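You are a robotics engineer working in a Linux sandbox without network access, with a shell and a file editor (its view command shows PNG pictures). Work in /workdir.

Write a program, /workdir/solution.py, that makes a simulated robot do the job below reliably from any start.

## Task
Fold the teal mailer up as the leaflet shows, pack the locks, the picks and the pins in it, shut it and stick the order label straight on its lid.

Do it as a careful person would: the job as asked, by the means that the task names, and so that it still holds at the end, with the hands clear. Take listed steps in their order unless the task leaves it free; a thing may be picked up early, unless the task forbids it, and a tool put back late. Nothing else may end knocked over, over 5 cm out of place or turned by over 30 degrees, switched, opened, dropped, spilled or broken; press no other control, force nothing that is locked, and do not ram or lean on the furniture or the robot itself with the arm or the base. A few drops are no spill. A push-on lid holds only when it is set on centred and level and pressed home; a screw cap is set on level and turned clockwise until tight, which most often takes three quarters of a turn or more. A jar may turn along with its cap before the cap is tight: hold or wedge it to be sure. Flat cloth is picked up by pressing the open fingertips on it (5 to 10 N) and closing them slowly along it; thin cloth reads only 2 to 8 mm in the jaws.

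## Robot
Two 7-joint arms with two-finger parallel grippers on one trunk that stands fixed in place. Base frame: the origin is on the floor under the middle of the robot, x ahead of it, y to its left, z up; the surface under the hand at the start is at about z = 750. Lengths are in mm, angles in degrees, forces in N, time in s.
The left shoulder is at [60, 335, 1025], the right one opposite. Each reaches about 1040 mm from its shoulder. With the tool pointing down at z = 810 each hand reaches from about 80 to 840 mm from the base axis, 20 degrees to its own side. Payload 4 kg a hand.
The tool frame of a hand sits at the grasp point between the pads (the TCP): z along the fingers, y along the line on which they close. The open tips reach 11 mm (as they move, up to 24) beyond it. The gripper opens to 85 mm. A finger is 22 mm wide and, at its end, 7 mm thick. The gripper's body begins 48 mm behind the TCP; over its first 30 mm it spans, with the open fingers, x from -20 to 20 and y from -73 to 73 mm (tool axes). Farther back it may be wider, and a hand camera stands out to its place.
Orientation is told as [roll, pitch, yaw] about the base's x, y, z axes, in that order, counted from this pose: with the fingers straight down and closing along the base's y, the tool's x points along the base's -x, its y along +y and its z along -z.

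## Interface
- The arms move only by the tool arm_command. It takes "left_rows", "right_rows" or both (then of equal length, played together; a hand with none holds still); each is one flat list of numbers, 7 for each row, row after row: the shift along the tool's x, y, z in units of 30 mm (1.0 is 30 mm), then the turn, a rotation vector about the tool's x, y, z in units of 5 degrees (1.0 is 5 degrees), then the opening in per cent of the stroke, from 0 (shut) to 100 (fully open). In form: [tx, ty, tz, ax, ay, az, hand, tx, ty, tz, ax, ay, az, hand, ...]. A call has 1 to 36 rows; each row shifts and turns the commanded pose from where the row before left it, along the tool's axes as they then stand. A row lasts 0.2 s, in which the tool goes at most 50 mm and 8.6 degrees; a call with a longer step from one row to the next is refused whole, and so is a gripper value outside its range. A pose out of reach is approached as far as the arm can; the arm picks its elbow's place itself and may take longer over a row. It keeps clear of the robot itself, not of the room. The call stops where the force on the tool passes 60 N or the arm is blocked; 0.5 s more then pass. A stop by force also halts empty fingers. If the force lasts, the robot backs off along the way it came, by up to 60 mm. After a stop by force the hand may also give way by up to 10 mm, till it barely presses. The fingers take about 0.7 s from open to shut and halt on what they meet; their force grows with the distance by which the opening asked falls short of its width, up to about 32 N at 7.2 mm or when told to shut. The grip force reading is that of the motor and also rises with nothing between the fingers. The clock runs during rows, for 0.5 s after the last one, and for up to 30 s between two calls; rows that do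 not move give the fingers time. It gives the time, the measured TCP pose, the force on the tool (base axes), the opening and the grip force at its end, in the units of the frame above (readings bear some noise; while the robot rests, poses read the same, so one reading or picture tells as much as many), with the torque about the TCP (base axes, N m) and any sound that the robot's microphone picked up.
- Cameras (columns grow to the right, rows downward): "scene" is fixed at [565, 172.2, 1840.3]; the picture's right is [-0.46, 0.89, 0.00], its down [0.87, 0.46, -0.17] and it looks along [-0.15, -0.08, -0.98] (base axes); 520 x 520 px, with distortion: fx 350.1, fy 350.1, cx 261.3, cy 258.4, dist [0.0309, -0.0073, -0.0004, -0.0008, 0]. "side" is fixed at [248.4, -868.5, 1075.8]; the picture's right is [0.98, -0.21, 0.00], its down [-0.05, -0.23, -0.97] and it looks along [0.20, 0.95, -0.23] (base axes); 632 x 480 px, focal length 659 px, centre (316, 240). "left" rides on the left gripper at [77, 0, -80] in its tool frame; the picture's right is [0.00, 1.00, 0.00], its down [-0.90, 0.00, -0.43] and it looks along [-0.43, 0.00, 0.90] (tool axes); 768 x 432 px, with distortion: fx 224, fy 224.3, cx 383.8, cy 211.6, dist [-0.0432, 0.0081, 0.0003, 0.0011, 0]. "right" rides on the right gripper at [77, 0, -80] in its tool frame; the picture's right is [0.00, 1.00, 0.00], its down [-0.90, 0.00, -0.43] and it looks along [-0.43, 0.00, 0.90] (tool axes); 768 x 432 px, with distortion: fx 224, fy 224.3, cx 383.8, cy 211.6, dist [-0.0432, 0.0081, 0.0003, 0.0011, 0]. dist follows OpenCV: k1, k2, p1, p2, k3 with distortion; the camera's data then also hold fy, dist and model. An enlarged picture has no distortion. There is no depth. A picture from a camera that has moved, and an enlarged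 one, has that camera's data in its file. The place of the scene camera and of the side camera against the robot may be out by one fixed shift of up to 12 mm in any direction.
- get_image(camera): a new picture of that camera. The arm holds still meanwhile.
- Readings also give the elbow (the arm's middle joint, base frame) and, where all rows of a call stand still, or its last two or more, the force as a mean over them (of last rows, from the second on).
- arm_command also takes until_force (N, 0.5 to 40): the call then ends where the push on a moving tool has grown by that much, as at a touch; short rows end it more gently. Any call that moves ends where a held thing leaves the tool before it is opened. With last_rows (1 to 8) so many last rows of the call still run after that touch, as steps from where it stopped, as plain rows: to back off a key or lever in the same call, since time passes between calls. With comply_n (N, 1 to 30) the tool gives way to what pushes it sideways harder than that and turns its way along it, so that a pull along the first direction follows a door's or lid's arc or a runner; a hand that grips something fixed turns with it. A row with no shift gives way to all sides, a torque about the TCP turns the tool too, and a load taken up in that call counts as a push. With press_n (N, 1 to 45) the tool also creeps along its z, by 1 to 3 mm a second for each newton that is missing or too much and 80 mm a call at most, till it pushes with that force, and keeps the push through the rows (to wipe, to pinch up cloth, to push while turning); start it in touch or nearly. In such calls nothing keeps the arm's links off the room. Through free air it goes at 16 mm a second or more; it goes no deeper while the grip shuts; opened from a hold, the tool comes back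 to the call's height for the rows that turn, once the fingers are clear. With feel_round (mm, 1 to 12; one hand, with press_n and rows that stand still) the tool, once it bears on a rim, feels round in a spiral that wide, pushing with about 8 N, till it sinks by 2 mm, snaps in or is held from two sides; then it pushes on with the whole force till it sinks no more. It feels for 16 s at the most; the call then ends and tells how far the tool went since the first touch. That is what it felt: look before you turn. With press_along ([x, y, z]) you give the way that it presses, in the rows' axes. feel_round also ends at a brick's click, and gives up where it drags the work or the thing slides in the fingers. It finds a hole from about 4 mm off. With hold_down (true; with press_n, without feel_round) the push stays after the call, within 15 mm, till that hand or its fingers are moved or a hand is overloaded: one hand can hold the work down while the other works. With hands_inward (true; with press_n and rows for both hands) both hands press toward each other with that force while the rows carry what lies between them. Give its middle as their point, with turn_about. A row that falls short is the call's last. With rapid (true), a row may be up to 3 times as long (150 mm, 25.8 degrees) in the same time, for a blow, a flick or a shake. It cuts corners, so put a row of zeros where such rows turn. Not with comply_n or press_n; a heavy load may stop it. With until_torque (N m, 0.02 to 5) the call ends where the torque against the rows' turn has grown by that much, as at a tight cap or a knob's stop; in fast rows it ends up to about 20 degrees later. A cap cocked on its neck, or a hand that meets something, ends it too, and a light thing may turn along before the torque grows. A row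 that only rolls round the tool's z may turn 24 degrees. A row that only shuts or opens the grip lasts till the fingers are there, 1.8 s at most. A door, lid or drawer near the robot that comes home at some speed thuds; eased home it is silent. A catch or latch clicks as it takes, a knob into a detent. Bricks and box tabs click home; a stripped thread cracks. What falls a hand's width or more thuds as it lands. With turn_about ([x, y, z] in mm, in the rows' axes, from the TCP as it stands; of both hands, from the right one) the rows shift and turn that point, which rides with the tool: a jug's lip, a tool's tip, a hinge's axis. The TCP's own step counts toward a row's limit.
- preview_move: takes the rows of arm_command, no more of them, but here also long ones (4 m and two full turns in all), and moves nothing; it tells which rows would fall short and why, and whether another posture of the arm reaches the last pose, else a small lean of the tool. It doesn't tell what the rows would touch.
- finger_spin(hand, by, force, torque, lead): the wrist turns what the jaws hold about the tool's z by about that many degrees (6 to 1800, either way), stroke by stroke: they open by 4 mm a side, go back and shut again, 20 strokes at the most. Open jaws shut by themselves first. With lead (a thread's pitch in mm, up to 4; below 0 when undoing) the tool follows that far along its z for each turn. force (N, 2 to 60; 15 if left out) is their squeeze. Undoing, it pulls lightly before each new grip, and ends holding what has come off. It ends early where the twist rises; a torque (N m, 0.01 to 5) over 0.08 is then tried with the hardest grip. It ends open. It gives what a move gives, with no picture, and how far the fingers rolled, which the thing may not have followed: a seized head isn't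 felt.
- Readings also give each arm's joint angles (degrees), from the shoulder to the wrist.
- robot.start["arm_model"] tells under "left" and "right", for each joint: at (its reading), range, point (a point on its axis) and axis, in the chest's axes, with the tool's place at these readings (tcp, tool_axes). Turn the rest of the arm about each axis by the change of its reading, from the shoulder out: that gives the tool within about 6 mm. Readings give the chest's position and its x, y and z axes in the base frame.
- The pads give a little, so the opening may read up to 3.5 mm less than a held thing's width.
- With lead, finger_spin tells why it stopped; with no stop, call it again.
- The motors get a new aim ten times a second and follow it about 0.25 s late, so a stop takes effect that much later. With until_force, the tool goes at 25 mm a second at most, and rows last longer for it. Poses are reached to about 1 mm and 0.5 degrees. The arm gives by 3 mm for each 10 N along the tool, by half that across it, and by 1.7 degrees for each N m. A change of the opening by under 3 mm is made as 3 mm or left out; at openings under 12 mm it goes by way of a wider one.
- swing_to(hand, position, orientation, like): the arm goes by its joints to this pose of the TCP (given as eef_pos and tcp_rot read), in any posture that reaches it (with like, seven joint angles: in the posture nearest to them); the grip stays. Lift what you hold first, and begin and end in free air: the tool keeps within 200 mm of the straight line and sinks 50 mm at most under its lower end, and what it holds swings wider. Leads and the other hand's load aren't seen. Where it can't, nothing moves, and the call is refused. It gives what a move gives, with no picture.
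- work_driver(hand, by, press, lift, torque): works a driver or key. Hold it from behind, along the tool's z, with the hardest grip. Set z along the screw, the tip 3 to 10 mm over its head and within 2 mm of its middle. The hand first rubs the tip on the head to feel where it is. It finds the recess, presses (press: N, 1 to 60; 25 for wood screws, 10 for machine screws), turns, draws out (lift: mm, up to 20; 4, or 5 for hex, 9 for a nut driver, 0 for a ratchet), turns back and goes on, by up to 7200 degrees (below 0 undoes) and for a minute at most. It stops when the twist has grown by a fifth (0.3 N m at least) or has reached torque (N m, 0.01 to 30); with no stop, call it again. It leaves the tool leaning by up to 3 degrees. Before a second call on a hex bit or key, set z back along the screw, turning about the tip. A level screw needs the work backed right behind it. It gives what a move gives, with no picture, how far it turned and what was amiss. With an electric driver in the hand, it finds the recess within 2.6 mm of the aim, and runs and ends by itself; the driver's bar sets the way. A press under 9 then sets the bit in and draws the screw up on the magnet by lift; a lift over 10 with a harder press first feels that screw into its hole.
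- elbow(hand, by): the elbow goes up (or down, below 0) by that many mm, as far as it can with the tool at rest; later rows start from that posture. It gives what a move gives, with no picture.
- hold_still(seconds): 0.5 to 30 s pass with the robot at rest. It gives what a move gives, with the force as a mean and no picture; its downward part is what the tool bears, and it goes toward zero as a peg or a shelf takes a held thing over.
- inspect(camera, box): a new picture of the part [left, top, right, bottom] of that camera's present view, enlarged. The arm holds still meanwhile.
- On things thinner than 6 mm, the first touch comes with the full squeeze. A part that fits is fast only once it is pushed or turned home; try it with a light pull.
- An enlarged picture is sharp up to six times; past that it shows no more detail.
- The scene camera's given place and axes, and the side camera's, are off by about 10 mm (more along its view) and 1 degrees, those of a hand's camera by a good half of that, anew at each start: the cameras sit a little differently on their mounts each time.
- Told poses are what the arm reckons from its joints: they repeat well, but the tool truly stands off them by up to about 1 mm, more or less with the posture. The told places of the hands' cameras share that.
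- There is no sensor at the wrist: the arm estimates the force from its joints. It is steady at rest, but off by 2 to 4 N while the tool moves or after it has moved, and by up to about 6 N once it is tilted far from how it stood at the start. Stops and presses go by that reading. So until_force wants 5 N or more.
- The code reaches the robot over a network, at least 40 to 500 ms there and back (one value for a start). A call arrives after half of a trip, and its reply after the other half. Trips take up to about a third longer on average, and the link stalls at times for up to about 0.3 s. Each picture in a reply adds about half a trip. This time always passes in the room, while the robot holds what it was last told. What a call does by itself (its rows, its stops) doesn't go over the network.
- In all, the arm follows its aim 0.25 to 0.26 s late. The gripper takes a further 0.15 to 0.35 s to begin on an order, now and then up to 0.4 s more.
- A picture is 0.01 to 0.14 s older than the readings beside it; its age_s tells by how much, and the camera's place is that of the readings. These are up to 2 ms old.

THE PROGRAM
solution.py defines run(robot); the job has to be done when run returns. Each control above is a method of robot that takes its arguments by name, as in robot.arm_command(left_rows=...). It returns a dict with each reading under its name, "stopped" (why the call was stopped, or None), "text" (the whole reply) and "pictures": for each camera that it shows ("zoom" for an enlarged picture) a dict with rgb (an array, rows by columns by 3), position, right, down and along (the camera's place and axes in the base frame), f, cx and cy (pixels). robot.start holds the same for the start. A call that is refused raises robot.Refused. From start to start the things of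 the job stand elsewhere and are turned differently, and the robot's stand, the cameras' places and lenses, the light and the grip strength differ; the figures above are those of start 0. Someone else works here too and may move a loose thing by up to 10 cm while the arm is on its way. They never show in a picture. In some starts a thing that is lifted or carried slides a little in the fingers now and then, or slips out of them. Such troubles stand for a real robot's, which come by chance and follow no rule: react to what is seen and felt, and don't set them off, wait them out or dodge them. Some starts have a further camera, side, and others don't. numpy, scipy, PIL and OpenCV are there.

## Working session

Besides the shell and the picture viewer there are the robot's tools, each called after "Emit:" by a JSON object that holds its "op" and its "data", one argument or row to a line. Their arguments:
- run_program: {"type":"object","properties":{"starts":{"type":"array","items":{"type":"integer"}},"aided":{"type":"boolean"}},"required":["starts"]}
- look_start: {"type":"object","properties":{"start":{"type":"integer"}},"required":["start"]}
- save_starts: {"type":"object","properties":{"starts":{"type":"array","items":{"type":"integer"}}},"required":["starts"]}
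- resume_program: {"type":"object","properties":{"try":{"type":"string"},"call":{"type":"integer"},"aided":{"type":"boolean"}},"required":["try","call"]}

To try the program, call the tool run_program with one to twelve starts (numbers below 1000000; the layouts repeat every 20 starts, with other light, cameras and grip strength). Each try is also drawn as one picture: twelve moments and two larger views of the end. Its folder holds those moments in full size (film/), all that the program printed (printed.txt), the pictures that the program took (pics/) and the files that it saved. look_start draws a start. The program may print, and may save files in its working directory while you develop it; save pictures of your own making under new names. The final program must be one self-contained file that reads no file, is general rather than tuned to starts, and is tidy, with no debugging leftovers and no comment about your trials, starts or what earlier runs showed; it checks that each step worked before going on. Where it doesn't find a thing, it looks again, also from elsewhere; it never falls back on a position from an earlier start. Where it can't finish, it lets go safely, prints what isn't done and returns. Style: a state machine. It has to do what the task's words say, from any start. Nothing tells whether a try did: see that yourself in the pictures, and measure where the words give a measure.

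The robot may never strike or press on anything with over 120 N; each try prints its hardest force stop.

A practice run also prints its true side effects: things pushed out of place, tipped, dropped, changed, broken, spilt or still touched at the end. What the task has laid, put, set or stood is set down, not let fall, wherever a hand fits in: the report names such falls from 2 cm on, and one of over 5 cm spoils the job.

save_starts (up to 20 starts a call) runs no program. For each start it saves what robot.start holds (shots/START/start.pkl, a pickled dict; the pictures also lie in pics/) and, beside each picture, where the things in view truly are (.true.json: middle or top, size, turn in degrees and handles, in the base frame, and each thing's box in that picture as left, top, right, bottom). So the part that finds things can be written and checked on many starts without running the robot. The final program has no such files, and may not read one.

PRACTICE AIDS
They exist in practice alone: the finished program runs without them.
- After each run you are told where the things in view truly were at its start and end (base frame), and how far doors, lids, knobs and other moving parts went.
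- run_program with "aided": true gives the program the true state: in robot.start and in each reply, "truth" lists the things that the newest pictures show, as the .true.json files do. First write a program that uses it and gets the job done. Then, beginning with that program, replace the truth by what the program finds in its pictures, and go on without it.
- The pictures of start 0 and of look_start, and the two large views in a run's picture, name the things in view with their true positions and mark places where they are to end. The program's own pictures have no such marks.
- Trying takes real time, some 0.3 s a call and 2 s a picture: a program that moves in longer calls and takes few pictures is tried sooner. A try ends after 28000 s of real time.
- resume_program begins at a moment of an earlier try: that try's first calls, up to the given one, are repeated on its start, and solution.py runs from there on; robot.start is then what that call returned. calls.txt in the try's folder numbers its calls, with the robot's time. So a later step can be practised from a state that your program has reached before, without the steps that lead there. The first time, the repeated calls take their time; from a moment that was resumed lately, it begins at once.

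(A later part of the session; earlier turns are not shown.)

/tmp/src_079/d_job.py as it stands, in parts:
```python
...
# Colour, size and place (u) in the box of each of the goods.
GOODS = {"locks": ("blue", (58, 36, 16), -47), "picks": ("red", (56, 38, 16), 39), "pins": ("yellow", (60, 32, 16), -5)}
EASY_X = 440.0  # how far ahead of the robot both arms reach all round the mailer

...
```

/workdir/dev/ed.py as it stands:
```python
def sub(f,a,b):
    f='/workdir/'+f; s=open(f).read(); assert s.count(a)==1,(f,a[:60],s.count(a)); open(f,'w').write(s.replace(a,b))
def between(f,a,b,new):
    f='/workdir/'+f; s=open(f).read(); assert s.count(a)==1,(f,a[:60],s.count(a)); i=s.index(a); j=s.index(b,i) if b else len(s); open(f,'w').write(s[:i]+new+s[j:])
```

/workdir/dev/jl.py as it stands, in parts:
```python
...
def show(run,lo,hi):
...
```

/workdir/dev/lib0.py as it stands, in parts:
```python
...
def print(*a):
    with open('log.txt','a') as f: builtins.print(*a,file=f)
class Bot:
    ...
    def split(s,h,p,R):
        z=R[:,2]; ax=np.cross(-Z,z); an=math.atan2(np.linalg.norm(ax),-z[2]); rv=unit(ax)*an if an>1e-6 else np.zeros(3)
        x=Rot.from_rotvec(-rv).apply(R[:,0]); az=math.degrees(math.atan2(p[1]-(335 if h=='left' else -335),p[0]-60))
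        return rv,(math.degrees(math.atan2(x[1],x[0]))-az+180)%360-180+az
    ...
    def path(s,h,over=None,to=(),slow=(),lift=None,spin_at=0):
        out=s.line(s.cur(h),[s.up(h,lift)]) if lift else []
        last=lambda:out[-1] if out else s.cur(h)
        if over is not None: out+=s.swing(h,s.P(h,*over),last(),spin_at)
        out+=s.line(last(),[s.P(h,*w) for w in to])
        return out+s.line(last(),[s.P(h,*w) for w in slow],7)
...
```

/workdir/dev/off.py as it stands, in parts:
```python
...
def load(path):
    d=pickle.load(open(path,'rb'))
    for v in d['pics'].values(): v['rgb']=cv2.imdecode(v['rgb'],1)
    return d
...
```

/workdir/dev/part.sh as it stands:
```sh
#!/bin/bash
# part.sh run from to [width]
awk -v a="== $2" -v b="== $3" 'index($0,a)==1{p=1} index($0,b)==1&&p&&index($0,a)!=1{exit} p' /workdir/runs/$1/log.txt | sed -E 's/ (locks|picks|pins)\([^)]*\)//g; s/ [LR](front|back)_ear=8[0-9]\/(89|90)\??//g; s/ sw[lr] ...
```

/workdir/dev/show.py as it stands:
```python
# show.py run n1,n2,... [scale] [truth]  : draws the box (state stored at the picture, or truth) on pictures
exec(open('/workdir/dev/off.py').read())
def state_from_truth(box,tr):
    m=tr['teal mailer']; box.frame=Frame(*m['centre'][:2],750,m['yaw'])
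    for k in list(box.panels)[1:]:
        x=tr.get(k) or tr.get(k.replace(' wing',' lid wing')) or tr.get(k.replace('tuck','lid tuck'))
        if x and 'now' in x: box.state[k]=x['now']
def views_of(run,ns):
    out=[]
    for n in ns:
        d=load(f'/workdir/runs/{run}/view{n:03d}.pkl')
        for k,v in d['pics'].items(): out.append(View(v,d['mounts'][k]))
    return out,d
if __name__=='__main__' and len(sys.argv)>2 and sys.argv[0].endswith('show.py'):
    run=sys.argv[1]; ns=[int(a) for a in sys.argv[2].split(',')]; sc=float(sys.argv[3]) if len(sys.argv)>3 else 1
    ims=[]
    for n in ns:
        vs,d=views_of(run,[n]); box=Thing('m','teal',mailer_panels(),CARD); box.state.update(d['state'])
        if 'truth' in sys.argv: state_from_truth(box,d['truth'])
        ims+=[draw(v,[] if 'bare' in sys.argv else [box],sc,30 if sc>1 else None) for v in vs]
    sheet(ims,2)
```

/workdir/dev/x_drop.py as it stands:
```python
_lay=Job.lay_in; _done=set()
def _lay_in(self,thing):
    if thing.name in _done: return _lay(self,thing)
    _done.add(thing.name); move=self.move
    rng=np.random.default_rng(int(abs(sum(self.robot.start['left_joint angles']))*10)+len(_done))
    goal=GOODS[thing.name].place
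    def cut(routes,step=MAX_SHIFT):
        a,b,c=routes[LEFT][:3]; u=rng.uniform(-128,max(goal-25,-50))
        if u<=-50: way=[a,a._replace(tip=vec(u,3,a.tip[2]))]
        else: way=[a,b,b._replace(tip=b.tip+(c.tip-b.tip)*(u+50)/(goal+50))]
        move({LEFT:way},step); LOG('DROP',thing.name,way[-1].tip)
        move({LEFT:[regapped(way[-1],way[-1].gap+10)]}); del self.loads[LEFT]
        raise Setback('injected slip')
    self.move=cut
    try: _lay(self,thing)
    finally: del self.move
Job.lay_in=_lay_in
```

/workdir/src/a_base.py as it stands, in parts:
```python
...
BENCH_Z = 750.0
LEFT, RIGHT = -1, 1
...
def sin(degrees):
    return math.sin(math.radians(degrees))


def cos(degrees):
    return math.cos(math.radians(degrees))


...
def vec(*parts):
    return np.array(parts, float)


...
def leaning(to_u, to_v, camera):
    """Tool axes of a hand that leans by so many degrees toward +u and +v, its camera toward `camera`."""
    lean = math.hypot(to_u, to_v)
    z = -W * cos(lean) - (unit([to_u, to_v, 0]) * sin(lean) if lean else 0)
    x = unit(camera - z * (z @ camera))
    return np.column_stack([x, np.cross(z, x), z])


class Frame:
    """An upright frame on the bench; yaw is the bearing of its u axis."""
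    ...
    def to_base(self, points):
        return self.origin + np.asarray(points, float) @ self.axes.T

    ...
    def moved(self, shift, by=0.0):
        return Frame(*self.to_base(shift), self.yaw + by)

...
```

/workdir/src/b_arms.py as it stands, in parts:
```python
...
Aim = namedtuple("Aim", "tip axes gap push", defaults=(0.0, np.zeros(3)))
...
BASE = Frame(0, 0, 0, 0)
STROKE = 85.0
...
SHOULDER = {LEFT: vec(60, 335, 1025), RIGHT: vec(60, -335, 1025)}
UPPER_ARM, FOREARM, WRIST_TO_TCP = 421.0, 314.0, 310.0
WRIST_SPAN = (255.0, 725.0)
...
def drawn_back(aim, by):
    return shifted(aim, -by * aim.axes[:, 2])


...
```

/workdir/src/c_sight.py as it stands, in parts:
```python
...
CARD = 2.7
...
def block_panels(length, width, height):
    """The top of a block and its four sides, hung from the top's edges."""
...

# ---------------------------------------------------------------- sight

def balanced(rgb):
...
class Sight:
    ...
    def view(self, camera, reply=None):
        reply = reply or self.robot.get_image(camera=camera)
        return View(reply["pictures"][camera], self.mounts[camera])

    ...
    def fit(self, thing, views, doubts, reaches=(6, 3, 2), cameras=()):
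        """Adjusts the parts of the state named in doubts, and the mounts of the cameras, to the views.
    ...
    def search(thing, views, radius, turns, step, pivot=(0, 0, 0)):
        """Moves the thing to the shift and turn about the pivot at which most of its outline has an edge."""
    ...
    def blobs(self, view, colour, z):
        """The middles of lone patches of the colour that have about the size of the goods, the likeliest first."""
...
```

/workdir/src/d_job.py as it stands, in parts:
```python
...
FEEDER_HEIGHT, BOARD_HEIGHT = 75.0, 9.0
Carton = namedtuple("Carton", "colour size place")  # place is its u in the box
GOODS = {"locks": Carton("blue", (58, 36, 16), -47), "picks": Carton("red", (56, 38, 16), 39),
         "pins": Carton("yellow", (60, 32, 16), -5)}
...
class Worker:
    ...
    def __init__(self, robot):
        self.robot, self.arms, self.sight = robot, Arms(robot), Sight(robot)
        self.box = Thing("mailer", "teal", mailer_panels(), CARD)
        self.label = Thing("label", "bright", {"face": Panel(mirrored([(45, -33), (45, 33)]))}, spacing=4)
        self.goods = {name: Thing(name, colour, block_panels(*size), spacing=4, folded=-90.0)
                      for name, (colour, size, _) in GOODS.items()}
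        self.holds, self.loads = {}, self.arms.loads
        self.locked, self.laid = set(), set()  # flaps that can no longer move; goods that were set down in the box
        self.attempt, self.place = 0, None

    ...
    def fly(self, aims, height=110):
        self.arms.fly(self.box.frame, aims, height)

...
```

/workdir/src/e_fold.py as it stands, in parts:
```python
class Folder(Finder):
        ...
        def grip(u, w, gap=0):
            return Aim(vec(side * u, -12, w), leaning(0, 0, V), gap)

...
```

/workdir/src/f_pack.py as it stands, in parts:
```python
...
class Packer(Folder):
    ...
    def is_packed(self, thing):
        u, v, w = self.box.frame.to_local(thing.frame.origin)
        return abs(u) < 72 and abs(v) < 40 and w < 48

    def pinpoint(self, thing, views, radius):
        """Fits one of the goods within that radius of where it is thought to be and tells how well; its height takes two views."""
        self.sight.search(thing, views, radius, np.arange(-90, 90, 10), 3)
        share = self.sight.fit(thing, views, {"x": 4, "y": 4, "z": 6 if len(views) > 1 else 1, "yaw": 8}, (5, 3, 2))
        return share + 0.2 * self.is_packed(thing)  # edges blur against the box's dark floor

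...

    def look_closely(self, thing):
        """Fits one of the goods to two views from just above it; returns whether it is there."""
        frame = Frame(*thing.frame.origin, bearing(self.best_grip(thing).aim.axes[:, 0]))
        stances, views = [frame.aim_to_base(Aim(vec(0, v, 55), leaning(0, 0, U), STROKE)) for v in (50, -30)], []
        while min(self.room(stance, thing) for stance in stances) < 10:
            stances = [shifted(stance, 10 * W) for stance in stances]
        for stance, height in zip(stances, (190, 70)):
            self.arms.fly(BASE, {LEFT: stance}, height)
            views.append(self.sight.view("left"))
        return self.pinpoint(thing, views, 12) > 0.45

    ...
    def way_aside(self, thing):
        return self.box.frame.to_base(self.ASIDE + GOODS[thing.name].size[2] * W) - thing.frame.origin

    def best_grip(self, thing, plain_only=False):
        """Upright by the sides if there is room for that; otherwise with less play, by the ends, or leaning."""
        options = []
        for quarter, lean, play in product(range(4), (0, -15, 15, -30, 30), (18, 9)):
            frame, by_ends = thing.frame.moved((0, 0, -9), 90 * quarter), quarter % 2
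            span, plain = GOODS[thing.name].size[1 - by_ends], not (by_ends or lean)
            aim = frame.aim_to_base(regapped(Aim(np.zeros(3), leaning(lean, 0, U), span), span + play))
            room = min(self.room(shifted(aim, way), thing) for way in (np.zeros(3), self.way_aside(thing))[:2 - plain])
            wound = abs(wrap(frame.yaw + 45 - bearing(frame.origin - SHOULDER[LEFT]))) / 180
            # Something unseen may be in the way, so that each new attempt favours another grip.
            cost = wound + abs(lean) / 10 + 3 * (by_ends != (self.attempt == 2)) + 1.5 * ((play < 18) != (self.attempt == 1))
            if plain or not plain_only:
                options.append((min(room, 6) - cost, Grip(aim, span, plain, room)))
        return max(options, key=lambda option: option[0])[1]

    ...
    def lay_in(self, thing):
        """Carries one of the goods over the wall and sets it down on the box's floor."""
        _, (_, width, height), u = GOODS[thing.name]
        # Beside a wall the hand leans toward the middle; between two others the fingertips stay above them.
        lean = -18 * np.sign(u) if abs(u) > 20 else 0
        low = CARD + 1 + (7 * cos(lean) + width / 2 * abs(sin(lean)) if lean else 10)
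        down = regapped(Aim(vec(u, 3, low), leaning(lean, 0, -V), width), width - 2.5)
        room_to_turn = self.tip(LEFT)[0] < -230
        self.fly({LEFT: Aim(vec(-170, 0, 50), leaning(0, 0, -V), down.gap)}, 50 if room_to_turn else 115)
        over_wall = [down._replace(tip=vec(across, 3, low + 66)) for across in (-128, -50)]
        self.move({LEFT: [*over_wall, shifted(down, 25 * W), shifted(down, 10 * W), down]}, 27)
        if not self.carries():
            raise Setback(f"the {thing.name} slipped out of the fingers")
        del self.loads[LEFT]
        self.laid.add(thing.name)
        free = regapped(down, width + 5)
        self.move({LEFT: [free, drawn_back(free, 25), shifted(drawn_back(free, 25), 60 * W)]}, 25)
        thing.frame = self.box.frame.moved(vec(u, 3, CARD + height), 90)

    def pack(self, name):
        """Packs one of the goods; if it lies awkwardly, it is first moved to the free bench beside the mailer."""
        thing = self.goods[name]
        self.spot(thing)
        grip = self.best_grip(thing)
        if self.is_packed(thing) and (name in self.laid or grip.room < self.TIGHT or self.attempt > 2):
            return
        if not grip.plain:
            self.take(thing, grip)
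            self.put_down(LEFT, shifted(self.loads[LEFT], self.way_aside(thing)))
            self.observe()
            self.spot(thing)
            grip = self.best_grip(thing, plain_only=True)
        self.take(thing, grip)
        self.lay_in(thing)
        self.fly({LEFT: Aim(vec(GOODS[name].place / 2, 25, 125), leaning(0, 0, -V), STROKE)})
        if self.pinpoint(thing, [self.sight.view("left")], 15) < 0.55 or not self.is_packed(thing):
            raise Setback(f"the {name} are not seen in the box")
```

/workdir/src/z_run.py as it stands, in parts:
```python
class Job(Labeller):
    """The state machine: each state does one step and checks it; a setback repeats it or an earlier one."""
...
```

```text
truly, parts that move: teal mailer left lid wing turns from 90 (shut) to 0 (open) degrees: 0 at the start, -0.5 to 11.3 on the way, -0.5 at the end; teal mailer left back ear turns from 90 (shut) to 0 (open) degrees: 0 at the start, -0.3 to 150.5 on the way, 89.4 at the end; teal mailer tuck flap turns from 90 (shut) to 0 (open) degrees: -0 at the start, -0 to -0 on the way, -0 at the end; teal mailer lid turns from 90 (shut) to 0 (open) degrees: -0 at the start, -73.8 to 95.8 on the way, -29.3 at the end; teal mailer right front ear turns from 90 (shut) to 0 (open) degrees: -0 at the start, -60.4 to 151.3 on the way, 89.4 at the end; teal mailer right wall top turns from 90 (shut) to 0 (open) degrees: -0 at the start, -0 to 94.9 on the way, 93.3 at the end; teal mailer right outer wall turns from 90 (shut) to 0 (open) degrees: -0 at the start, -0 to 90 on the way, 89.5 at the end; teal mailer right inner wall turns from 90 (shut) to 0 (open) degrees: -0 at the start, -0 to 109.4 on the way, 85.9 at the end
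Setback in 'pack the locks': injected slip
Setback in 'pack the picks': injected slip
Setback in 'pack the pins': injected slip
Setback in 'pack the pins': the pins are not in sight
Setback in 'pack the pins': the fingers do not hold the pins
Setback in 'pack the pins': the pins are not in sight
Not done: pack the pins, make room, crease the tuck, crease the wings, shut the lid, fetch the label, lay the label, press the label down

start 17: the program ran to its end; ended at 894 s after 343 calls; force stops 0; side effects: none; picture: runs/086_start17/film.png
truly, at the start (base frame, mm): teal mailer middle [344.0, -61.0, 751.0], turned -79.0 degrees; locks middle [348.0, 236.0, 767.0], turned 176.0 degrees; teal mailer inside top [347.0, -61.0, 753.0], turned -79.0 degrees; picks middle [365.0, 375.0, 767.0], turned 178.0 degrees; pins middle [357.0, 305.0, 767.0], turned 169.0 degrees; order label middle [341.0, -410.0, 825.0], turned -89.0 degrees; label cassette middle [570.0, 270.0, 774.0], turned -90.0 degrees; goods board middle [357.0, 305.0, 754.0], turned 173.0 degrees; parcel middle [542.0, 470.0, 785.0], turned -90.0 degrees; pencil middle [590.0, 197.0, 753.0], turned -90.0 degrees; postal scale tare key middle [645.0, 402.0, 776.0], slid to -0.0 (shut 0.0, open 3.0); pencil middle [590.0, 173.0, 753.0], turned -90.0 degrees; teal mailer back wall middle [421.0, -46.0, 751.0], turned to -0.0 degrees (shut 90.0, open 0.0); teal mailer right back ear middle [440.0, -152.0, 751.0], turned to 0.0 degrees (shut 90.0, open 0.0); teal mailer lid middle [497.0, -32.0, 751.0], turned to -0.0 degrees (shut 90.0, open 0.0); teal mailer right lid wing middle [516.0, -127.0, 751.0], turned to 0.0 degrees (shut 90.0, open 0.0)
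truly, at the end (base frame, mm): teal mailer middle [319.0, -86.0, 751.0], turned -87.0 degrees; locks middle [307.0, 84.0, 768.0], turned 0.0 degrees; teal mailer inside top [323.0, -86.0, 753.0], turned -87.0 degrees; picks middle [365.0, 375.0, 767.0], turned 178.0 degrees; pins middle [357.0, 305.0, 767.0], turned 169.0 degrees; order label middle [341.0, -410.0, 825.0], turned -89.0 degrees; teal mailer left wall top middle [315.0, -1.0, 806.0], turned to 94.7 degrees (shut 90.0, open 0.0); teal mailer left lid wing middle [389.0, 14.0, 852.0], turned to -0.4 degrees (shut 90.0, open 0.0); teal mailer left outer wall middle [315.0, 3.0, 779.0], turned to 89.5 degrees (shut 90.0, open 0.0); teal mailer left inner wall middle [315.0, -5.0, 779.0], turned to 84.5 degrees (shut 90.0, open 0.0); teal mailer left front ear middle [285.0, -2.0, 778.0], turned to 89.4 degrees (shut 90.0, open 0.0); teal mailer left back ear middle [344.0, 1.0, 778.0], turned to 89.4 degrees (shut 90.0, open 0.0); teal mailer right wall top middle [323.0, -171.0, 806.0], turned to 93.2 degrees (shut 90.0, open 0.0); teal mailer right lid wing middle [398.0, -179.0, 852.0], turned to -0.0 degrees (shut 90.0, open 0.0); teal mailer right front ear middle [293.0, -172.0, 778.0], turned to 89.4 degrees (shut 90.0, open 0.0); teal mailer right outer wall middle [323.0, -174.0, 779.0], turned to 89.5 degrees (shut 90.0, open 0.0)
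truly, parts that move: postal scale tare key slides from 0 (shut) to 3 (open) mm: -0 at the start, -0 to -0 on the way, -0 at the end; teal mailer back wall turns from 90 (shut) to 0 (open) degrees: -0 at the start, -0 to 134 on the way, 89.2 at the end; teal mailer right back ear turns from 90 (shut) to 0 (open) degrees: 0 at the start, 0 to 152.8 on the way, 89.4 at the end; teal mailer lid turns from 90 (shut) to 0 (open) degrees: -0 at the start, -72.6 to 94.3 on the way, -25.2 at the end; teal mailer right lid wing turns from 90 (shut) to 0 (open) degrees: 0 at the start, -0.6 to 0 on the way, -0 at the end; teal mailer right outer wall turns from 90 (shut) to 0 (open) degrees: -0 at the start, -0 to 90.5 on the way, 89.5 at the end; teal mailer right wall top turns from 90 (shut) to 0 (open) degrees: -0 at the start, -0 to 94.6 on the way, 93.2 at the end; teal mailer left back ear turns from 90 (shut) to 0 (open) degrees: 0 at the start, 0 to 151.6 on the way, 89.4 at the end
Setback in 'roll the right side': the right wall did not lock
Setback in 'pack the locks': injected slip
Setback in 'pack the locks': the locks are not in sight
Setback in 'pack the locks': the fingers do not hold the locks
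Setback in 'pack the locks': the fingers do not hold the locks
Not done: pack the locks, pack the picks, pack the pins, make room, crease the tuck, crease the wings, shut the lid, fetch the label, lay the label, press the label down
```

```bash
cd /workdir; for s in 0 1 2 3 5 7 9 11 12 14 16 17; do echo "--- $s"; sed -n '/== pack the locks/,/== make room/p' runs/086_start$s/log.txt | awk '/^DROP/{printf "%s ", $0; getline; match($0,/\|.*/); print substr($0,RSTART,90)} /left the tool/&&/^#/{print substr($0,1,110)} /^SETBACK/&&!/injected/&&!/left the tool/{print "   ",$0}'; done
```

```text
--- 0
DROP locks [-86.8   3.   81.9] | locks(-133,6,8;-78,t180)
DROP picks [-36.6   3.   76. ] | picks(11,2,11;-86,t180)
DROP pins [-37.1   3.   67.9] | pins(-10,-1,19;-91,t90)
--- 1
DROP locks [-122.3    3.    81.9] | locks(-123,5,8;94,t0)
DROP picks [-15.3   3.   66.1] | picks(-8,6,11;87,t0)
DROP pins [-94.4   3.   79.7] | pins(-134,7,8;88,t180)
    SETBACK the pins are not seen in the box
--- 2
DROP locks [-75.4   3.   81.9] | locks(-45,2,11;-92,t180)
DROP picks [-51.2   3.   82.2] | picks(-50,-1,27;-93,t0)
DROP pins [-66.3   3.   79.7] | pins(5,-0,11;-90,t0)
    SETBACK the fingers meet something beside the pins
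    SETBACK the fingers do not hold the pins
--- 3
DROP locks [-126.4    3.    81.9] | locks(-127,2,8;90,t0)
DROP picks [-58.9   3.   82.2] | picks(-49,0,27;88,t0)
DROP pins [-67.6   3.   79.7] | pins(3,1,11;89,t0)
--- 5
DROP locks [-112.5    3.    81.9] | locks(-115,3,8;89,t0)
DROP picks [-29.5   3.   72.7] | picks(-12,3,22;91,t88)
DROP pins [-102.     3.    79.7] | pins(-112,3,16;86,t90)
    SETBACK the pins are not in sight
    SETBACK the fingers do not hold the pins
    SETBACK the pins are not in sight
--- 7
DROP locks [-87.5   3.   81.9] | 
DROP picks [-123.7    3.    82.2] | picks(-125,10,8;64,t0)
    SETBACK the fingers meet something beside the picks
DROP pins [-66.5   3.   79.7] | pins(2,7,11;90,t0)
--- 9
DROP locks [-85.4   3.   81.9] | locks(-158,7,8;-90,t180)
DROP picks [-37.4   3.   76.4] | picks(18,6,11;-88,t180)
DROP pins [-73.9   3.   79.7] | pins(-70,2,35;-90,t80)
    SETBACK there is no room to grip the pins
    SETBACK there is no room to grip the pins
    SETBACK there is no room to grip the pins
--- 11
DROP locks [-80.1   3.   81.9] | locks(-46,1,11;-90,t180)
DROP picks [-86.3   3.   82.2] | picks(-11,5,18;88,t155)
    SETBACK the fingers do not hold the picks
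    SETBACK the fingers do not hold the picks
DROP pins [-35.4   3.   66.3] | pins(-40,7,35;88,t35)
--- 12
DROP locks [-50.7   3.   81.9] | locks(-53,2,11;-90,t0)
    SETBACK the fingers meet something beside the locks
    SETBACK the fingers do not hold the locks
DROP picks [-97.4   3.   82.2] | 
DROP pins [-56.2   3.   79.7] | pins(-55,5,27;-82,t0)
    SETBACK the fingers meet something beside the pins
    SETBACK the pins are not seen in the box
--- 14
#206 lay_in l[-217 34 51] swl=1 | locks(-239,51,13;-53,t9) !stopped in row 9 (left hand): the held thing left 
#236 lay_in l[-309 -20 50] | picks(-344,-37,17;4,t0) !stopped in row 4 (left hand): the held thing left the to
#252 lay_in l[-212 -8 49] | picks(-237,-12,8;-59,t0) !stopped in row 11 (left hand): the held thing left the t
DROP pins [-80.5   3.   79.7] | pins(-46,6,27;-91,t180)
--- 16
DROP locks [-127.4    3.    81.9] | locks(-129,4,8;85,t0)
DROP picks [-18.8   3.   67.8] | picks(-11,0,19;90,t26)
DROP pins [-74.9   3.   79.7] | pins(-63,0,35;87,t90)
    SETBACK the pins are not in sight
    SETBACK the fingers do not hold the pins
    SETBACK the pins are not in sight
--- 17
DROP locks [-62.4   3.   81.9] | locks(-60,2,21;86,t90)
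    SETBACK the locks are not in sight
    SETBACK the fingers do not hold the locks
    SETBACK the fingers do not hold the locks
```

```bash
cd /workdir; for s in 3 2 12 7 1; do echo "--- $s"; sed -n '/== pack the locks/,/== make room/p' runs/086_start$s/log.txt | grep -v "spot \|SEEN\|look_closely\|free_hands\|observe\|elbow\|^== " | sed -E 's/ sw[lr]=-?[0-9]+//g' | awk '/^DROP/{p=1} /#[0-9]+ pack l/{p=0} p' | grep "DROP\|take\|SETB\|F(\|box(" | cut -c1-130; done
```

```text
--- 3
DROP locks [-126.4    3.    81.9]
SETBACK injected slip
#214 take l[-144 2 60] | 
#215 take l[-131 2 11] | 
#216 take l[-130 2 9] op57.7/6N | 
#229 take l[-169 -7 62] | 
#230 take l[-170 -6 13] | 
#231 take l[-169 -6 12] op35.9/8N | 
#233 lay_in l[-47 2 19] F(-0 -1 6) op35.9/9N | locks(-48,4,16;90,t18)
DROP picks [-58.9   3.   82.2]
SETBACK injected slip
#262 take l[-51 -1 81] | 
#263 take l[-51 -2 31] | 
#264 take l[-51 -2 29] op55.9/17N | 
#279 take l[-170 -7 59] | 
#280 take l[-170 -7 9] | 
#281 take l[-170 -7 8] op38.0/17N | 
DROP pins [-67.6   3.   79.7]
SETBACK injected slip
#312 take l[1 0 65] | 
#313 take l[2 1 19] F(-0 0 8) op69.7/1N | box(0,-1,5;0) tilt4 locks(-50,5,14;89,t4) picks(39,5,14;90,t4) pins(3,2,14;89,t4)
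#314 take l[2 0 14] F(-1 0 6) op59.5/9N | box(1,2,4;1) tilt3 picks(41,16,13;92,t3)
#315 put_down l[-171 -6 22] op59.5/7N | box(1,4,1;1) locks(-49,8,11;91,t0) pins(-169,-6,21;90,t3)
#316 put_down l[-170 -5 8] F(-1 0 5) op59.5/7N | pins(-169,-5,9;90,t1)
#327 take l[-171 -7 60] | 
#328 take l[-172 -7 10] | 
#329 take l[-172 -7 9] op31.7/8N | 
--- 2
DROP locks [-75.4   3.   81.9]
SETBACK injected slip
#236 take l[-47 0 65] | 
#237 take l[-46 1 18] F(1 -1 7) op67.6/1N | box(0,0,2;-1) lid=-51
#238 take l[-46 1 16] F(1 -1 8) op57.7/8N | lid=-41
#240 put_down l[-170 -6 13] F(1 -4 14) op58.0/10N | locks(-170,-6,8;-92,t180)
#251 take l[-170 -9 61] | 
#252 take l[-170 -9 10] | 
#253 take l[-170 -9 9] op35.7/11N | 
DROP picks [-51.2   3.   82.2]
SETBACK injected slip
#284 take l[-50 -4 80] | 
#285 take l[-50 -4 29] | 
#286 take l[-50 -4 27] op56.0/18N | picks(-50,-4,27;-92,t0)
#300 take l[-170 -8 59] | 
#301 take l[-170 -8 8] | 
#302 take l[-170 -8 7] op38.0/18N | 
DROP pins [-66.3   3.   79.7]
SETBACK injected slip
#334 take l[4 -2 64] | 
#335 take l[6 -1 19] F(1 0 5) | 
SETBACK the fingers meet something beside the pins
#348 take l[5 -2 67] | 
#349 take l[6 -1 20] F(-0 -0 6) | 
#350 take l[6 -2 18] F(2 -1 6) op58.9/1N | 
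#364 take l[5 -2 67] | 
#366 take l[5 -2 19] | 
#367 take l[6 -2 19] F(1 2 6) | box(3,0,1;0)
SETBACK the fingers do not hold the pins
--- 12
DROP locks [-50.7   3.   81.9]
SETBACK injected slip
#224 take l[-54 3 68] | 
#225 take l[-53 4 21] F(-1 -4 6) | box(1,0,4;0) tilt2 lid=-48
SETBACK the fingers meet something beside the locks
#238 take l[-53 2 69] | 
#239 take l[-52 3 21] F(-2 -2 5) op67.6/0N | box(2,-2,4;0) tilt3 lid=-45
#240 take l[-52 3 18] op56.4/2N | lid=-40
SETBACK the fingers do not hold the locks
#259 take l[-308 -26 69] | 
#260 take l[-307 -27 19] | 
#261 take l[-307 -27 16] op38.0/17N | 
DROP picks [-97.4   3.   82.2]
SETBACK injected slip
#279 take l[-178 16 60] | 
#280 take l[-178 17 10] | 
#281 take l[-177 16 9] op38.0/17N | picks(-177,18,8;-111,t180)
DROP pins [-56.2   3.   79.7]
SETBACK injected slip
#315 take l[-54 5 83] | 
#317 take l[-53 14 46] F(-1 2 20) op71.2/8N | box(2,-1,12;0) tilt12 locks(-52,6,21;-90,t12) picks(38,7,21;-90,t168) pins(-56,11,36
SETBACK the fingers meet something beside the pins
#331 take l[-67 4 81] | 
#332 take l[-54 7 33] | box(1,2,1;-2) locks(-53,8,11;-91,t0) pins(-54,11,27;-83,t0)
#333 take l[-53 7 31] op59.6/6N | pins(-53,7,27;-81,t0)
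#335 put_down l[-169 -3 11] F(-2 -3 9) op59.6/7N | pins(-169,-4,8;-81,t0)
#346 take l[-167 -12 59] | 
#348 take l[-167 -11 8] | 
#349 take l[-167 -11 6] op32.0/6N | 
--- 7
DROP locks [-87.5   3.   81.9]
SETBACK injected slip
#257 take l[-135 3 57] | 
#258 take l[-123 4 8] | 
#259 take l[-122 4 7] op57.5/11N | locks(-121,4,8;92,t180)
#272 take l[-169 -3 59] | 
#273 take l[-170 -3 9] | 
#274 take l[-170 -3 8] op35.5/12N | 
DROP picks [-123.7    3.    82.2]
SETBACK injected slip
#306 take l[-133 -12 49] q[89, 32, 37, 144, 4, -15, -40] | 
#307 take l[-121 9 12] F(-2 -2 15) q[80, 40, 30, 142, 7, -24, -42] | box(7,2,1;0) locks(-43,7,11;91,t180)
SETBACK the fingers meet something beside the picks
#324 take l[-143 -15 50] q[90, 31, 38, 144, 8, -15, -43] | 
#325 take l[-132 7 7] q[82, 41, 32, 141, 9, -23, -45] | box(1,0,1;0)
#326 take l[-132 7 6] op38.0/20N q[82, 41, 32, 141, 9, -23, -45] | 
#329 put_down l[-171 -4 9] F(1 0 7) op38.0/20N q[72, 36, 30, 144, 26, -22, -52] | picks(-172,-3,11;63,t5)
#341 take l[-174 -5 56] | 
#342 take l[-175 -5 6] | 
#343 take l[-175 -5 4] op38.0/21N | 
DROP pins [-66.5   3.   79.7]
SETBACK injected slip
--- 1
DROP locks [-122.3    3.    81.9]
SETBACK injected slip
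#226 take l[-135 4 56] | 
#227 take l[-122 5 8] | 
#228 take l[-122 6 6] op58.1/6N | 
#241 take l[-171 -4 60] | 
#242 take l[-171 -4 9] | 
#243 take l[-171 -4 8] op36.1/8N | 
DROP picks [-15.3   3.   66.1]
SETBACK injected slip
#279 take l[-382 -16 69] | 
#280 take l[-382 -16 18] | 
#281 take l[-383 -16 16] op31.7/7N | 
DROP pins [-94.4   3.   79.7]
SETBACK injected slip
#298 take l[-133 5 61] | 
#299 take l[-134 5 13] | 
#300 take l[-134 5 11] op31.7/9N | 
#302 lay_in l[-3 3 19] F(0 -1 7) op31.7/8N | pins(-3,4,27;89,t180)
```

```bash
cd /workdir; python3 - <<'E'
exec(open('dev/ed.py').read())
sub('src/c_sight.py','''# ---------------------------------------------------------------- sight
''','''class Carton(Thing):
    """One of the goods; its frame lies in the middle of its top, and `place` is its u in the box."""

    def __init__(self, name, colour, size, place):
        self.name, self.colour, self.place_u = name, colour, place
        self.sizes = size, (size[0], size[2], size[1])  # lying flat, and fallen on its side
        self.lie(size, BASE)

    def lie(self, size, frame):
        super().__init__(self.name, self.colour, block_panels(*size), spacing=4, folded=-90.0)
        self.size, self.frame = size, frame


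# ---------------------------------------------------------------- sight
''')
sub('src/c_sight.py','and `place` is its u in the box','and `slot` is its u in the box')
sub('src/c_sight.py','size, place):\n        self.name, self.colour, self.place_u = name, colour, place','size, slot):\n        self.name, self.colour, self.slot = name, colour, slot')
between('src/d_job.py','Carton = namedtuple','EASY_X','''GOODS = {"locks": ("blue", (58, 36, 16), -47), "picks": ("red", (56, 38, 16), 39), "pins": ("yellow", (60, 32, 16), -5)}
''')
between('src/d_job.py','        self.goods = {','        self.holds, self.loads','''        self.goods = {name: Carton(name, *facts) for name, facts in GOODS.items()}
''')
between('src/f_pack.py','    def pinpoint(','    def look_closely','''    def pinpoint(self, thing, views, places, least):
        """Fits one of the goods where it might stand near each of the places; takes the best fit if it beats `least`."""
        fits = [(least, thing.size, thing.frame)]
        for place, size in product(places, thing.sizes if self.attempt else thing.sizes[:1]):
            thing.lie(size, Frame(*place + size[2] * W, 0))
            self.sight.search(thing, views, 12, np.arange(-90, 90, 10), 3)
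            share = self.sight.fit(thing, views, {"x": 4, "y": 4, "z": 6 if len(views) > 1 else 1, "yaw": 8}, (5, 3, 2))
            fits.append((share + 0.2 * self.is_packed(thing), size, thing.frame))  # edges blur against the box's dark floor
        merit, size, frame = max(fits, key=lambda fit: fit[0])
        thing.lie(size, frame)
        return merit > least

    def notice(self, thing, view):
        places = self.sight.blobs(view, thing.colour, BENCH_Z + BOARD_HEIGHT + 12) - 12 * W
        return self.pinpoint(thing, [view], places, 0.6 - 0.05 * self.attempt)

''')
sub('src/f_pack.py','return self.pinpoint(thing, views, 12) > 0.45','return self.pinpoint(thing, views, [frame.to_base(-thing.size[2] * W)], 0.45)')
sub('src/f_pack.py','GOODS[thing.name].size[2] * W','thing.size[2] * W')
sub('src/f_pack.py','GOODS[thing.name].size[1 - by_ends]','thing.size[1 - by_ends]')
sub('src/f_pack.py','''            # Something unseen may be in the way, so that each new attempt favours another grip.
            cost = wound + abs(lean) / 10 + 3 * (by_ends != (self.attempt == 2)) + 1.5 * ((play < 18) != (self.attempt == 1))
''','''            cramped = np.linalg.norm(drawn_back(aim, WRIST_TO_TCP).tip - SHOULDER[LEFT]) < WRIST_SPAN[0] + 15
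            # Something unseen may be in the way, so each new attempt favours another grip.
            habit = 3 * (by_ends != (self.attempt == 2)) + 1.5 * ((play < 18) != (self.attempt == 1))
            cost = wound + habit + abs(lean) / 10 + 8 * cramped
''')
sub('src/f_pack.py','''        _, (_, width, height), u = GOODS[thing.name]
''','''        (_, width, height), u = thing.size, thing.slot
''')
sub('src/f_pack.py','''        low = CARD + 1 + (7 * cos(lean) + width / 2 * abs(sin(lean)) if lean else 10)''','''        low = CARD + 1 + (height - self.GRIP_DEPTH) * cos(lean) + (width / 2 * abs(sin(lean)) if lean else 3)''')
sub('src/f_pack.py','''Aim(vec(-170, 0, 50), leaning(0, 0, -V), down.gap)}, 50 if room_to_turn else 115)''','''Aim(vec(-170, 0, height + 34), leaning(0, 0, -V), down.gap)}, height + 34 if room_to_turn else 115)''')
sub('src/f_pack.py','''        thing.frame = self.box.frame.moved(vec(u, 3, CARD + height), 90)
''','')
sub('src/f_pack.py','thing.frame.moved((0, 0, -9), 90 * quarter)','thing.frame.moved(-self.GRIP_DEPTH * W, 90 * quarter)')
sub('src/f_pack.py','''    TIGHT =''','''    GRIP_DEPTH = 9.0  # how far under the top of the goods the fingertips go
    TIGHT =''')
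sub('src/f_pack.py','''        self.fly({LEFT: Aim(vec(GOODS[name].place / 2, 25, 125), leaning(0, 0, -V), STROKE)})
        if self.pinpoint(thing, [self.sight.view("left")], 15) < 0.55 or not self.is_packed(thing):
''','''        self.fly({LEFT: Aim(vec(thing.slot / 2, 25, 125), leaning(0, 0, -V), STROKE)})
        if not self.pinpoint(thing, [self.sight.view("left")], [self.box.frame.to_base((thing.slot, 3, CARD))], 0.55):
''')
E
sed -i 's/GOODS\[thing.name\].place/thing.slot/' dev/x_drop.py
cat > /tmp/t5.py <<'E'
exec(open('/workdir/dev/show.py').read().split("if __name__")[0])
import os,re,multiprocessing as mp
class R: 
    start=pickle.load(open('/workdir/shots/0/start.pkl','rb'))
def one(run):
    out=[]; j=Job(R); j.attempt=1; name=None
    L=open(f'/workdir/runs/{run}/log.txt').read().split('\n'); marks=[(int(m[2]),m[1]) for l in L for m in [re.match(r'== pack the (\w+) #(\d+)',l)] if m]
    fs=sorted(glob.glob(f'/workdir/runs/{run}/view*.pkl')); W_={int(f[-7:-4]):pickle.load(open(f,'rb'))['where'] for f in fs}; ns=sorted(W_)
    for a,b in zip(ns,ns[1:]):
        if not(W_[a]==W_[b]=='look_closely'): continue
        name=[m for n,m in marks if n<a][-1]; t=j.goods[name]
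        vs,d=views_of(run,[a,b]); j.box.state.update(d['state']); x=d['truth'].get(name)
        if not x: continue
        res=[]
        for size in t.sizes:
            keep=t.sizes; t.sizes=(size,); place=vec(*x['centre'][:2],x['foot_top_z'][0])+(3,-3,3)
            t.lie(size, Frame(*place + size[2] * W, 0)); j.sight.search(t, vs, 12, np.arange(-90, 90, 10), 3)
            res.append(round(j.sight.fit(t, vs, {"x": 4, "y": 4, "z": 6, "yaw": 8}, (5, 3, 2)),2)); t.sizes=keep
        out.append((run,a,name,x['tilt'],res))
    return out
runs=[os.path.basename(p) for p in glob.glob('/workdir/runs/086_start*')]
with mp.Pool(2) as p: Rs=sum(p.map(one,runs),[])
flat=[r for r in Rs if r[3]<15 or r[3]>165]
print(len(flat),'flat: min share',sorted(r[4][0] for r in flat)[:6],'min margin',sorted(round(r[4][0]-r[4][1],2) for r in flat)[:8])
for r in Rs:
    if r not in flat or r[4][0]-r[4][1]<0.1: print(r)
E
python3 /tmp/t5.py
```

```text
80 flat: min share [np.float64(0.59), np.float64(0.64), np.float64(0.71), np.float64(0.72), np.float64(0.72), np.float64(0.73)] min margin [np.float64(-0.04), np.float64(0.11), np.float64(0.12), np.float64(0.13), np.float64(0.16), np.float64(0.18), np.float64(0.18), np.float64(0.2)]
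('086_start5', 218, 'locks', 0, [np.float64(0.72), np.float64(0.76)])
('086_start5', 267, 'picks', 90, [np.float64(0.54), np.float64(0.78)])
('086_start5', 291, 'pins', 90, [np.float64(0.52), np.float64(0.57)])
('086_start5', 307, 'pins', 90, [np.float64(0.39), np.float64(0.92)])
('086_start5', 327, 'pins', 90, [np.float64(0.5), np.float64(0.9)])
('086_start5', 342, 'pins', 90, [np.float64(0.56), np.float64(0.92)])
('086_start5', 358, 'pins', 90, [np.float64(0.4), np.float64(0.89)])
('086_start5', 364, 'pins', 90, [np.float64(0.4), np.float64(0.71)])
('086_start5', 370, 'pins', 90, [np.float64(0.41), np.float64(0.68)])
('086_start5', 378, 'pins', 90, [np.float64(0.48), np.float64(0.63)])
('086_start7', 254, 'locks', 18, [np.float64(0.31), np.float64(0.48)])
('086_start17', 255, 'locks', 90, [np.float64(0.51), np.float64(0.65)])
('086_start17', 271, 'locks', 90, [np.float64(0.29), np.float64(0.9)])
('086_start17', 284, 'locks', 90, [np.float64(0.44), np.float64(0.94)])
('086_start17', 296, 'locks', 90, [np.float64(0.46), np.float64(0.92)])
('086_start17', 311, 'locks', 90, [np.float64(0.48), np.float64(0.93)])
('086_start17', 327, 'locks', 90, [np.float64(0.29), np.float64(0.93)])
('086_start17', 335, 'locks', 90, [np.float64(0.3), np.float64(0.97)])
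('086_start16', 277, 'picks', 26, [np.float64(0.83), np.float64(0.6)])
('086_start16', 325, 'pins', 90, [np.float64(0.4), np.float64(0.92)])
('086_start16', 352, 'pins', 90, [np.float64(0.3), np.float64(0.63)])
('086_start16', 364, 'pins', 90, [np.float64(0.59), np.float64(0.79)])
('086_start16', 380, 'pins', 90, [np.float64(0.6), np.float64(0.78)])
('086_start16', 396, 'pins', 90, [np.float64(0.29), np.float64(0.63)])
('086_start16', 408, 'pins', 90, [np.float64(0.28), np.float64(0.68)])
('086_start11', 304, 'picks', 155, [np.float64(0.72), np.float64(0.25)])
('086_start11', 319, 'picks', 148, [np.float64(0.77), np.float64(0.62)])
('086_start11', 335, 'picks', 152, [np.float64(0.65), np.float64(0.22)])
('086_start11', 361, 'pins', 35, [np.float64(0.68), np.float64(0.62)])
('086_start9', 302, 'pins', 80, [np.float64(0.73), np.float64(0.8)])
('086_start9', 315, 'pins', 80, [np.float64(0.74), np.float64(0.8)])
('086_start9', 329, 'pins', 80, [np.float64(0.73), np.float64(0.81)])
('086_start0', 294, 'pins', 90, [np.float64(0.53), np.float64(0.89)])
('086_start12', 276, 'picks', 18, [np.float64(0.07), np.float64(0.0)])
```

```bash
cd /workdir; python3 - <<'E'
exec(open('dev/ed.py').read())
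sub('src/f_pack.py','''            fits.append((share + 0.2 * self.is_packed(thing), size, thing.frame))  # edges blur against the box's dark floor
''','''            # Edges blur against the box's dark floor, and in doubt a carton lies flat.
            fits.append((share + 0.2 * self.is_packed(thing) - 0.05 * thing.sizes.index(size), size, thing.frame))
''')
E
bash dev/part.sh 086_start11 "fold the right back ear" "fold the left back ear" 210; bash dev/part.sh 086_start7 "crease the lid" "fold the back wall" 200
```

```text
== fold the right back ear #77 t=195 try 0 real=414
#78 fold_ear r[197 80 96] | 
#79 fold_ear r[122 80 12] | 
#80 fold_ear r[61 30 13] F(8 -1 -0) | Rback_ear=156
#82 fold_ear r[144 24 59] | Rback_ear=89
#83 observe r[165 -40 149] | 
  SEEN mailer 0.92 0.3s err(0.5,1.0;-0.3)
== fold the right front ear #84 t=210 try 0 real=453
#85 let_go l[-146 111 85] | lid=-33
#86 observe l[-165 -39 149] r[165 -40 149] | 
  SEEN mailer 0.88 0.5s err(0.5,0.7;-0.2) back=70/88?
#89 pinch l[-57 -58 109] | back=71
#90 pinch l[-46 -54 18] | 
#91 pinch l[-46 -54 18] F(1 -1 6) op2.7 | box(0,-1,2;0) front=84
#92 fold_ear r[156 -105 112] | box(0,-2,4;0) tilt3 front=87
#93 fold_ear r[114 -92 9] | Rfront_ear=-24
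#94 fold_ear r[59 -28 12] | Rfront_ear=152 back=69
#95 fold_ear wait | back=65
#96 fold_ear r[127 -23 69] | Rfront_ear=87 box(0,-1,2;0) tilt1 front=85
#97 observe r[165 41 150] | box(0,-2,4;0) tilt3
  SEEN mailer 0.51 0.3s err(0.8,0.2;0.3) lid=-23/-33? Rfront_ear=20/87
SETBACK the right front ear flap stands at 20 degrees
#99 free_hands wait | front=87
#100 free_hands r[165 45 149] | 
#101 let_go l[-57 -56 110] | box(1,1,1;0) front=84
#102 observe l[-165 -41 150] r[165 -38 149] | 
  SEEN mailer 0.88 0.5s err(0.4,0.6;0.4) Rfront_ear=20/87
== fold the right front ear #104 t=266 try 1 real=585
#105 pinch l[-57 -58 109] | 
#107 pinch l[-46 -55 18] | 
#108 pinch l[-46 -55 18] F(2 -1 6) op2.7 | box(1,-1,2;-1)
#109 fold_ear r[155 -105 112] | box(0,-2,4;-1) tilt3 front=87
#110 fold_ear r[114 -91 8] | 
#111 fold_ear r[58 -27 11] | Rfront_ear=152
#112 fold_ear wait | back=61
#113 fold_ear r[127 -23 69] | Rfront_ear=90
#114 observe r[164 42 149] | 
  SEEN mailer 0.55 0.3s err(0.8,-0.1;-0.2) lid=-23/-33? Rfront_ear=19/90
SETBACK the right front ear flap stands at 19 degrees
#117 free_hands r[164 47 148] | 
#118 let_go l[-57 -56 109] | box(1,1,1;0) front=84
#119 observe l[-165 -42 150] r[166 -37 149] | 
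  SEEN mailer 0.89 0.5s err(0.1,0.3;-0.1) Rfront_ear=20/90
== fold the right front ear #121 t=319 try 2 real=718
#122 pinch l[-57 -57 109] | 
#123 pinch l[-47 -54 19] | 
#124 pinch l[-46 -54 19] op2.7 | 
#125 fold_ear r[155 -106 111] | box(0,-2,4;0) tilt5 front=88
#126 fold_ear r[113 -92 8] | 
#127 fold_ear r[58 -28 11] F(2 5 0) | Rfront_ear=152
#129 fold_ear r[126 -23 68] | Rfront_ear=91
#130 observe r[163 44 148] | 
  SEEN mailer 0.57 0.3s err(0.4,0.6;0.1) lid=-23/-33? Rfront_ear=84/91
== crease the lid #62 t=139 try 0 real=253
#63 hold_floor r[-14 -1 18] | 
#65 hold_floor r[-13 -3 4] F(1 -2 35) | 
#66 crease_lid l[-104 211 15] | 
#67 sound l[-103 210 0] F(-2 -3 11) | 
#68 lift_edge l[-100 203 0] F(-3 11 4) r[-13 -3 4] F(5 -15 36) | 
#69 lift_edge l[-100 203 0] F(-3 13 3) r[-13 -3 4] F(5 -15 35) | 
#70 lift_edge l[-96 168 55] r[-13 -3 4] F(5 -14 35) | 
#71 lift_edge l[-105 214 2] r[-13 -3 4] F(1 -1 33) | 
#72 crease_lid l[-101 97 68] | 
#73 crease_lid l[-121 194 130] | 
#74 observe l[-164 -46 149] | 
  SEEN mailer 0.77 0.2s err(-1.0,-0.4;-0.4)
SETBACK the lid flap stands at -0 degrees
#77 free_hands l[-165 -46 148] | 
#78 let_go r[45 -12 134] | 
#79 observe l[-164 -45 149] r[166 -34 150] | 
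  SEEN mailer 0.96 0.5s err(-0.1,-0.2;-0.3)
== crease the lid #81 t=192 try 1 real=366
#82 hold_floor r[-15 -1 19] | 
#83 hold_floor r[-13 -3 4] F(1 -4 36) | 
#84 crease_lid l[-104 211 13] | 
#86 sound l[-103 210 1] F(-2 -2 14) | 
#87 lift_edge l[-99 203 0] F(-4 11 6) r[-13 -3 4] F(7 -17 33) | 
#88 lift_edge l[-99 203 0] F(-4 13 5) r[-13 -3 4] F(7 -17 34) | 
#89 lift_edge l[-99 178 62] F(-5 13 9) r[-13 -3 4] F(7 -17 34) | Lwing=14 lid=42
#90 lift_edge l[-104 214 1] r[-13 -3 4] F(0 -3 35) | Lwing=0 lid=14
#91 crease_lid l[-101 98 66] | Lwing=14 back=10 lid=94
#92 crease_lid l[-121 194 128] | Lwing=1 back=0
#93 observe l[-163 -46 147] | lid=43
#94 observe l[-164 -45 151] | 
  SEEN mailer 0.77 0.2s err(-0.3,-0.6;-0.4)
```

```bash
cd /workdir; grep -H -B1 "^SETBACK" runs/0[678]*_start*/log.txt | grep -v "injected\|^--" | grep "SETBACK" | sed -E 's/.*SETBACK //; s/-?[0-9]+/N/g' | sort | uniq -c | sort -rn; grep -H -B1 "^SETBACK.* ear " runs/0[5678]*_start*/log.txt | cut -c1-170; python3 dev/show.py 086_start11 98,131 1.6
```

```text
     24 the tuck flap stands at N degrees
     18 the right wall did not lock
     11 the lid flap stands at N degrees
      8 the left wall did not lock
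      7 the fingers did not meet the card where it was seen
      7 stopped in row N (left hand): the held thing left the tool; the commanded pose is now the measured one
      6 the front flap stands at N degrees
      5 the right outer flap stands at N degrees
      5 the pins are not in sight
      5 the mailer is not in sight
      5 the fingers do not hold the pins
      4 the fingers do not hold the side flap
      4 the fingers do not hold the locks
      4 stopped in row N (right hand): the held thing left the tool; the commanded pose is now the measured one
      3 there is no room to grip the pins
      3 the pins are not seen in the box
      3 the fingers came down on top of the locks
      3 stopped in row N (left hand): the force on the tool passed its limit at N N (the readings are from after the stop); the commanded pose is now the measured one
      2 the right front ear flap stands at N degrees
      2 the pins do not stay in place
      2 the left back ear flap stands at N degrees
      2 the label is not in sight
      2 the fingers meet something beside the pins
      2 the fingers find no room beside the locks
      2 the fingers do not hold the picks
      2 stopped in row N (right hand): the force on the tool passed its limit at N N (the readings are from after the stop); the commanded pose is now the measured one
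      2 stopped in row N (left hand): the arm was blocked (upper arm on something outside); the commanded pose is now the measured one
      2 a pose is out of reach
      1 the locks slipped out of the fingers
      1 the locks are not seen in the box
      1 the locks are not in sight
      1 the left wing flap stands at N degrees
      1 the fingers meet something beside the picks
      1 the fingers meet something beside the locks
      1 the fingers do not hold the wall
      1 the fingers do not hold the lid
      1 the back flap stands at N degrees
      1 stopped in row N (left hand): the arm was blocked; the commanded pose is now the measured one
runs/080_start113/log.txt-  SEEN mailer 0.73 0.4s err(0.5,-0.0;0.3) lid=-29/-34? Lback_ear=68/89
runs/080_start113/log.txt:SETBACK the left back ear flap stands at 68 degrees
--
runs/080_start116/log.txt-  SEEN mailer 0.72 0.4s err(1.3,-1.1;-0.5) Lback_ear=69/89
runs/080_start116/log.txt:SETBACK the left back ear flap stands at 69 degrees
--
runs/086_start11/log.txt-  SEEN mailer 0.51 0.3s err(0.8,0.2;0.3) lid=-23/-33? Rfront_ear=20/87
runs/086_start11/log.txt:SETBACK the right front ear flap stands at 20 degrees
--
runs/086_start11/log.txt-  SEEN mailer 0.55 0.3s err(0.8,-0.1;-0.2) lid=-23/-33? Rfront_ear=19/90
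runs/086_start11/log.txt:SETBACK the right front ear flap stands at 19 degrees
```

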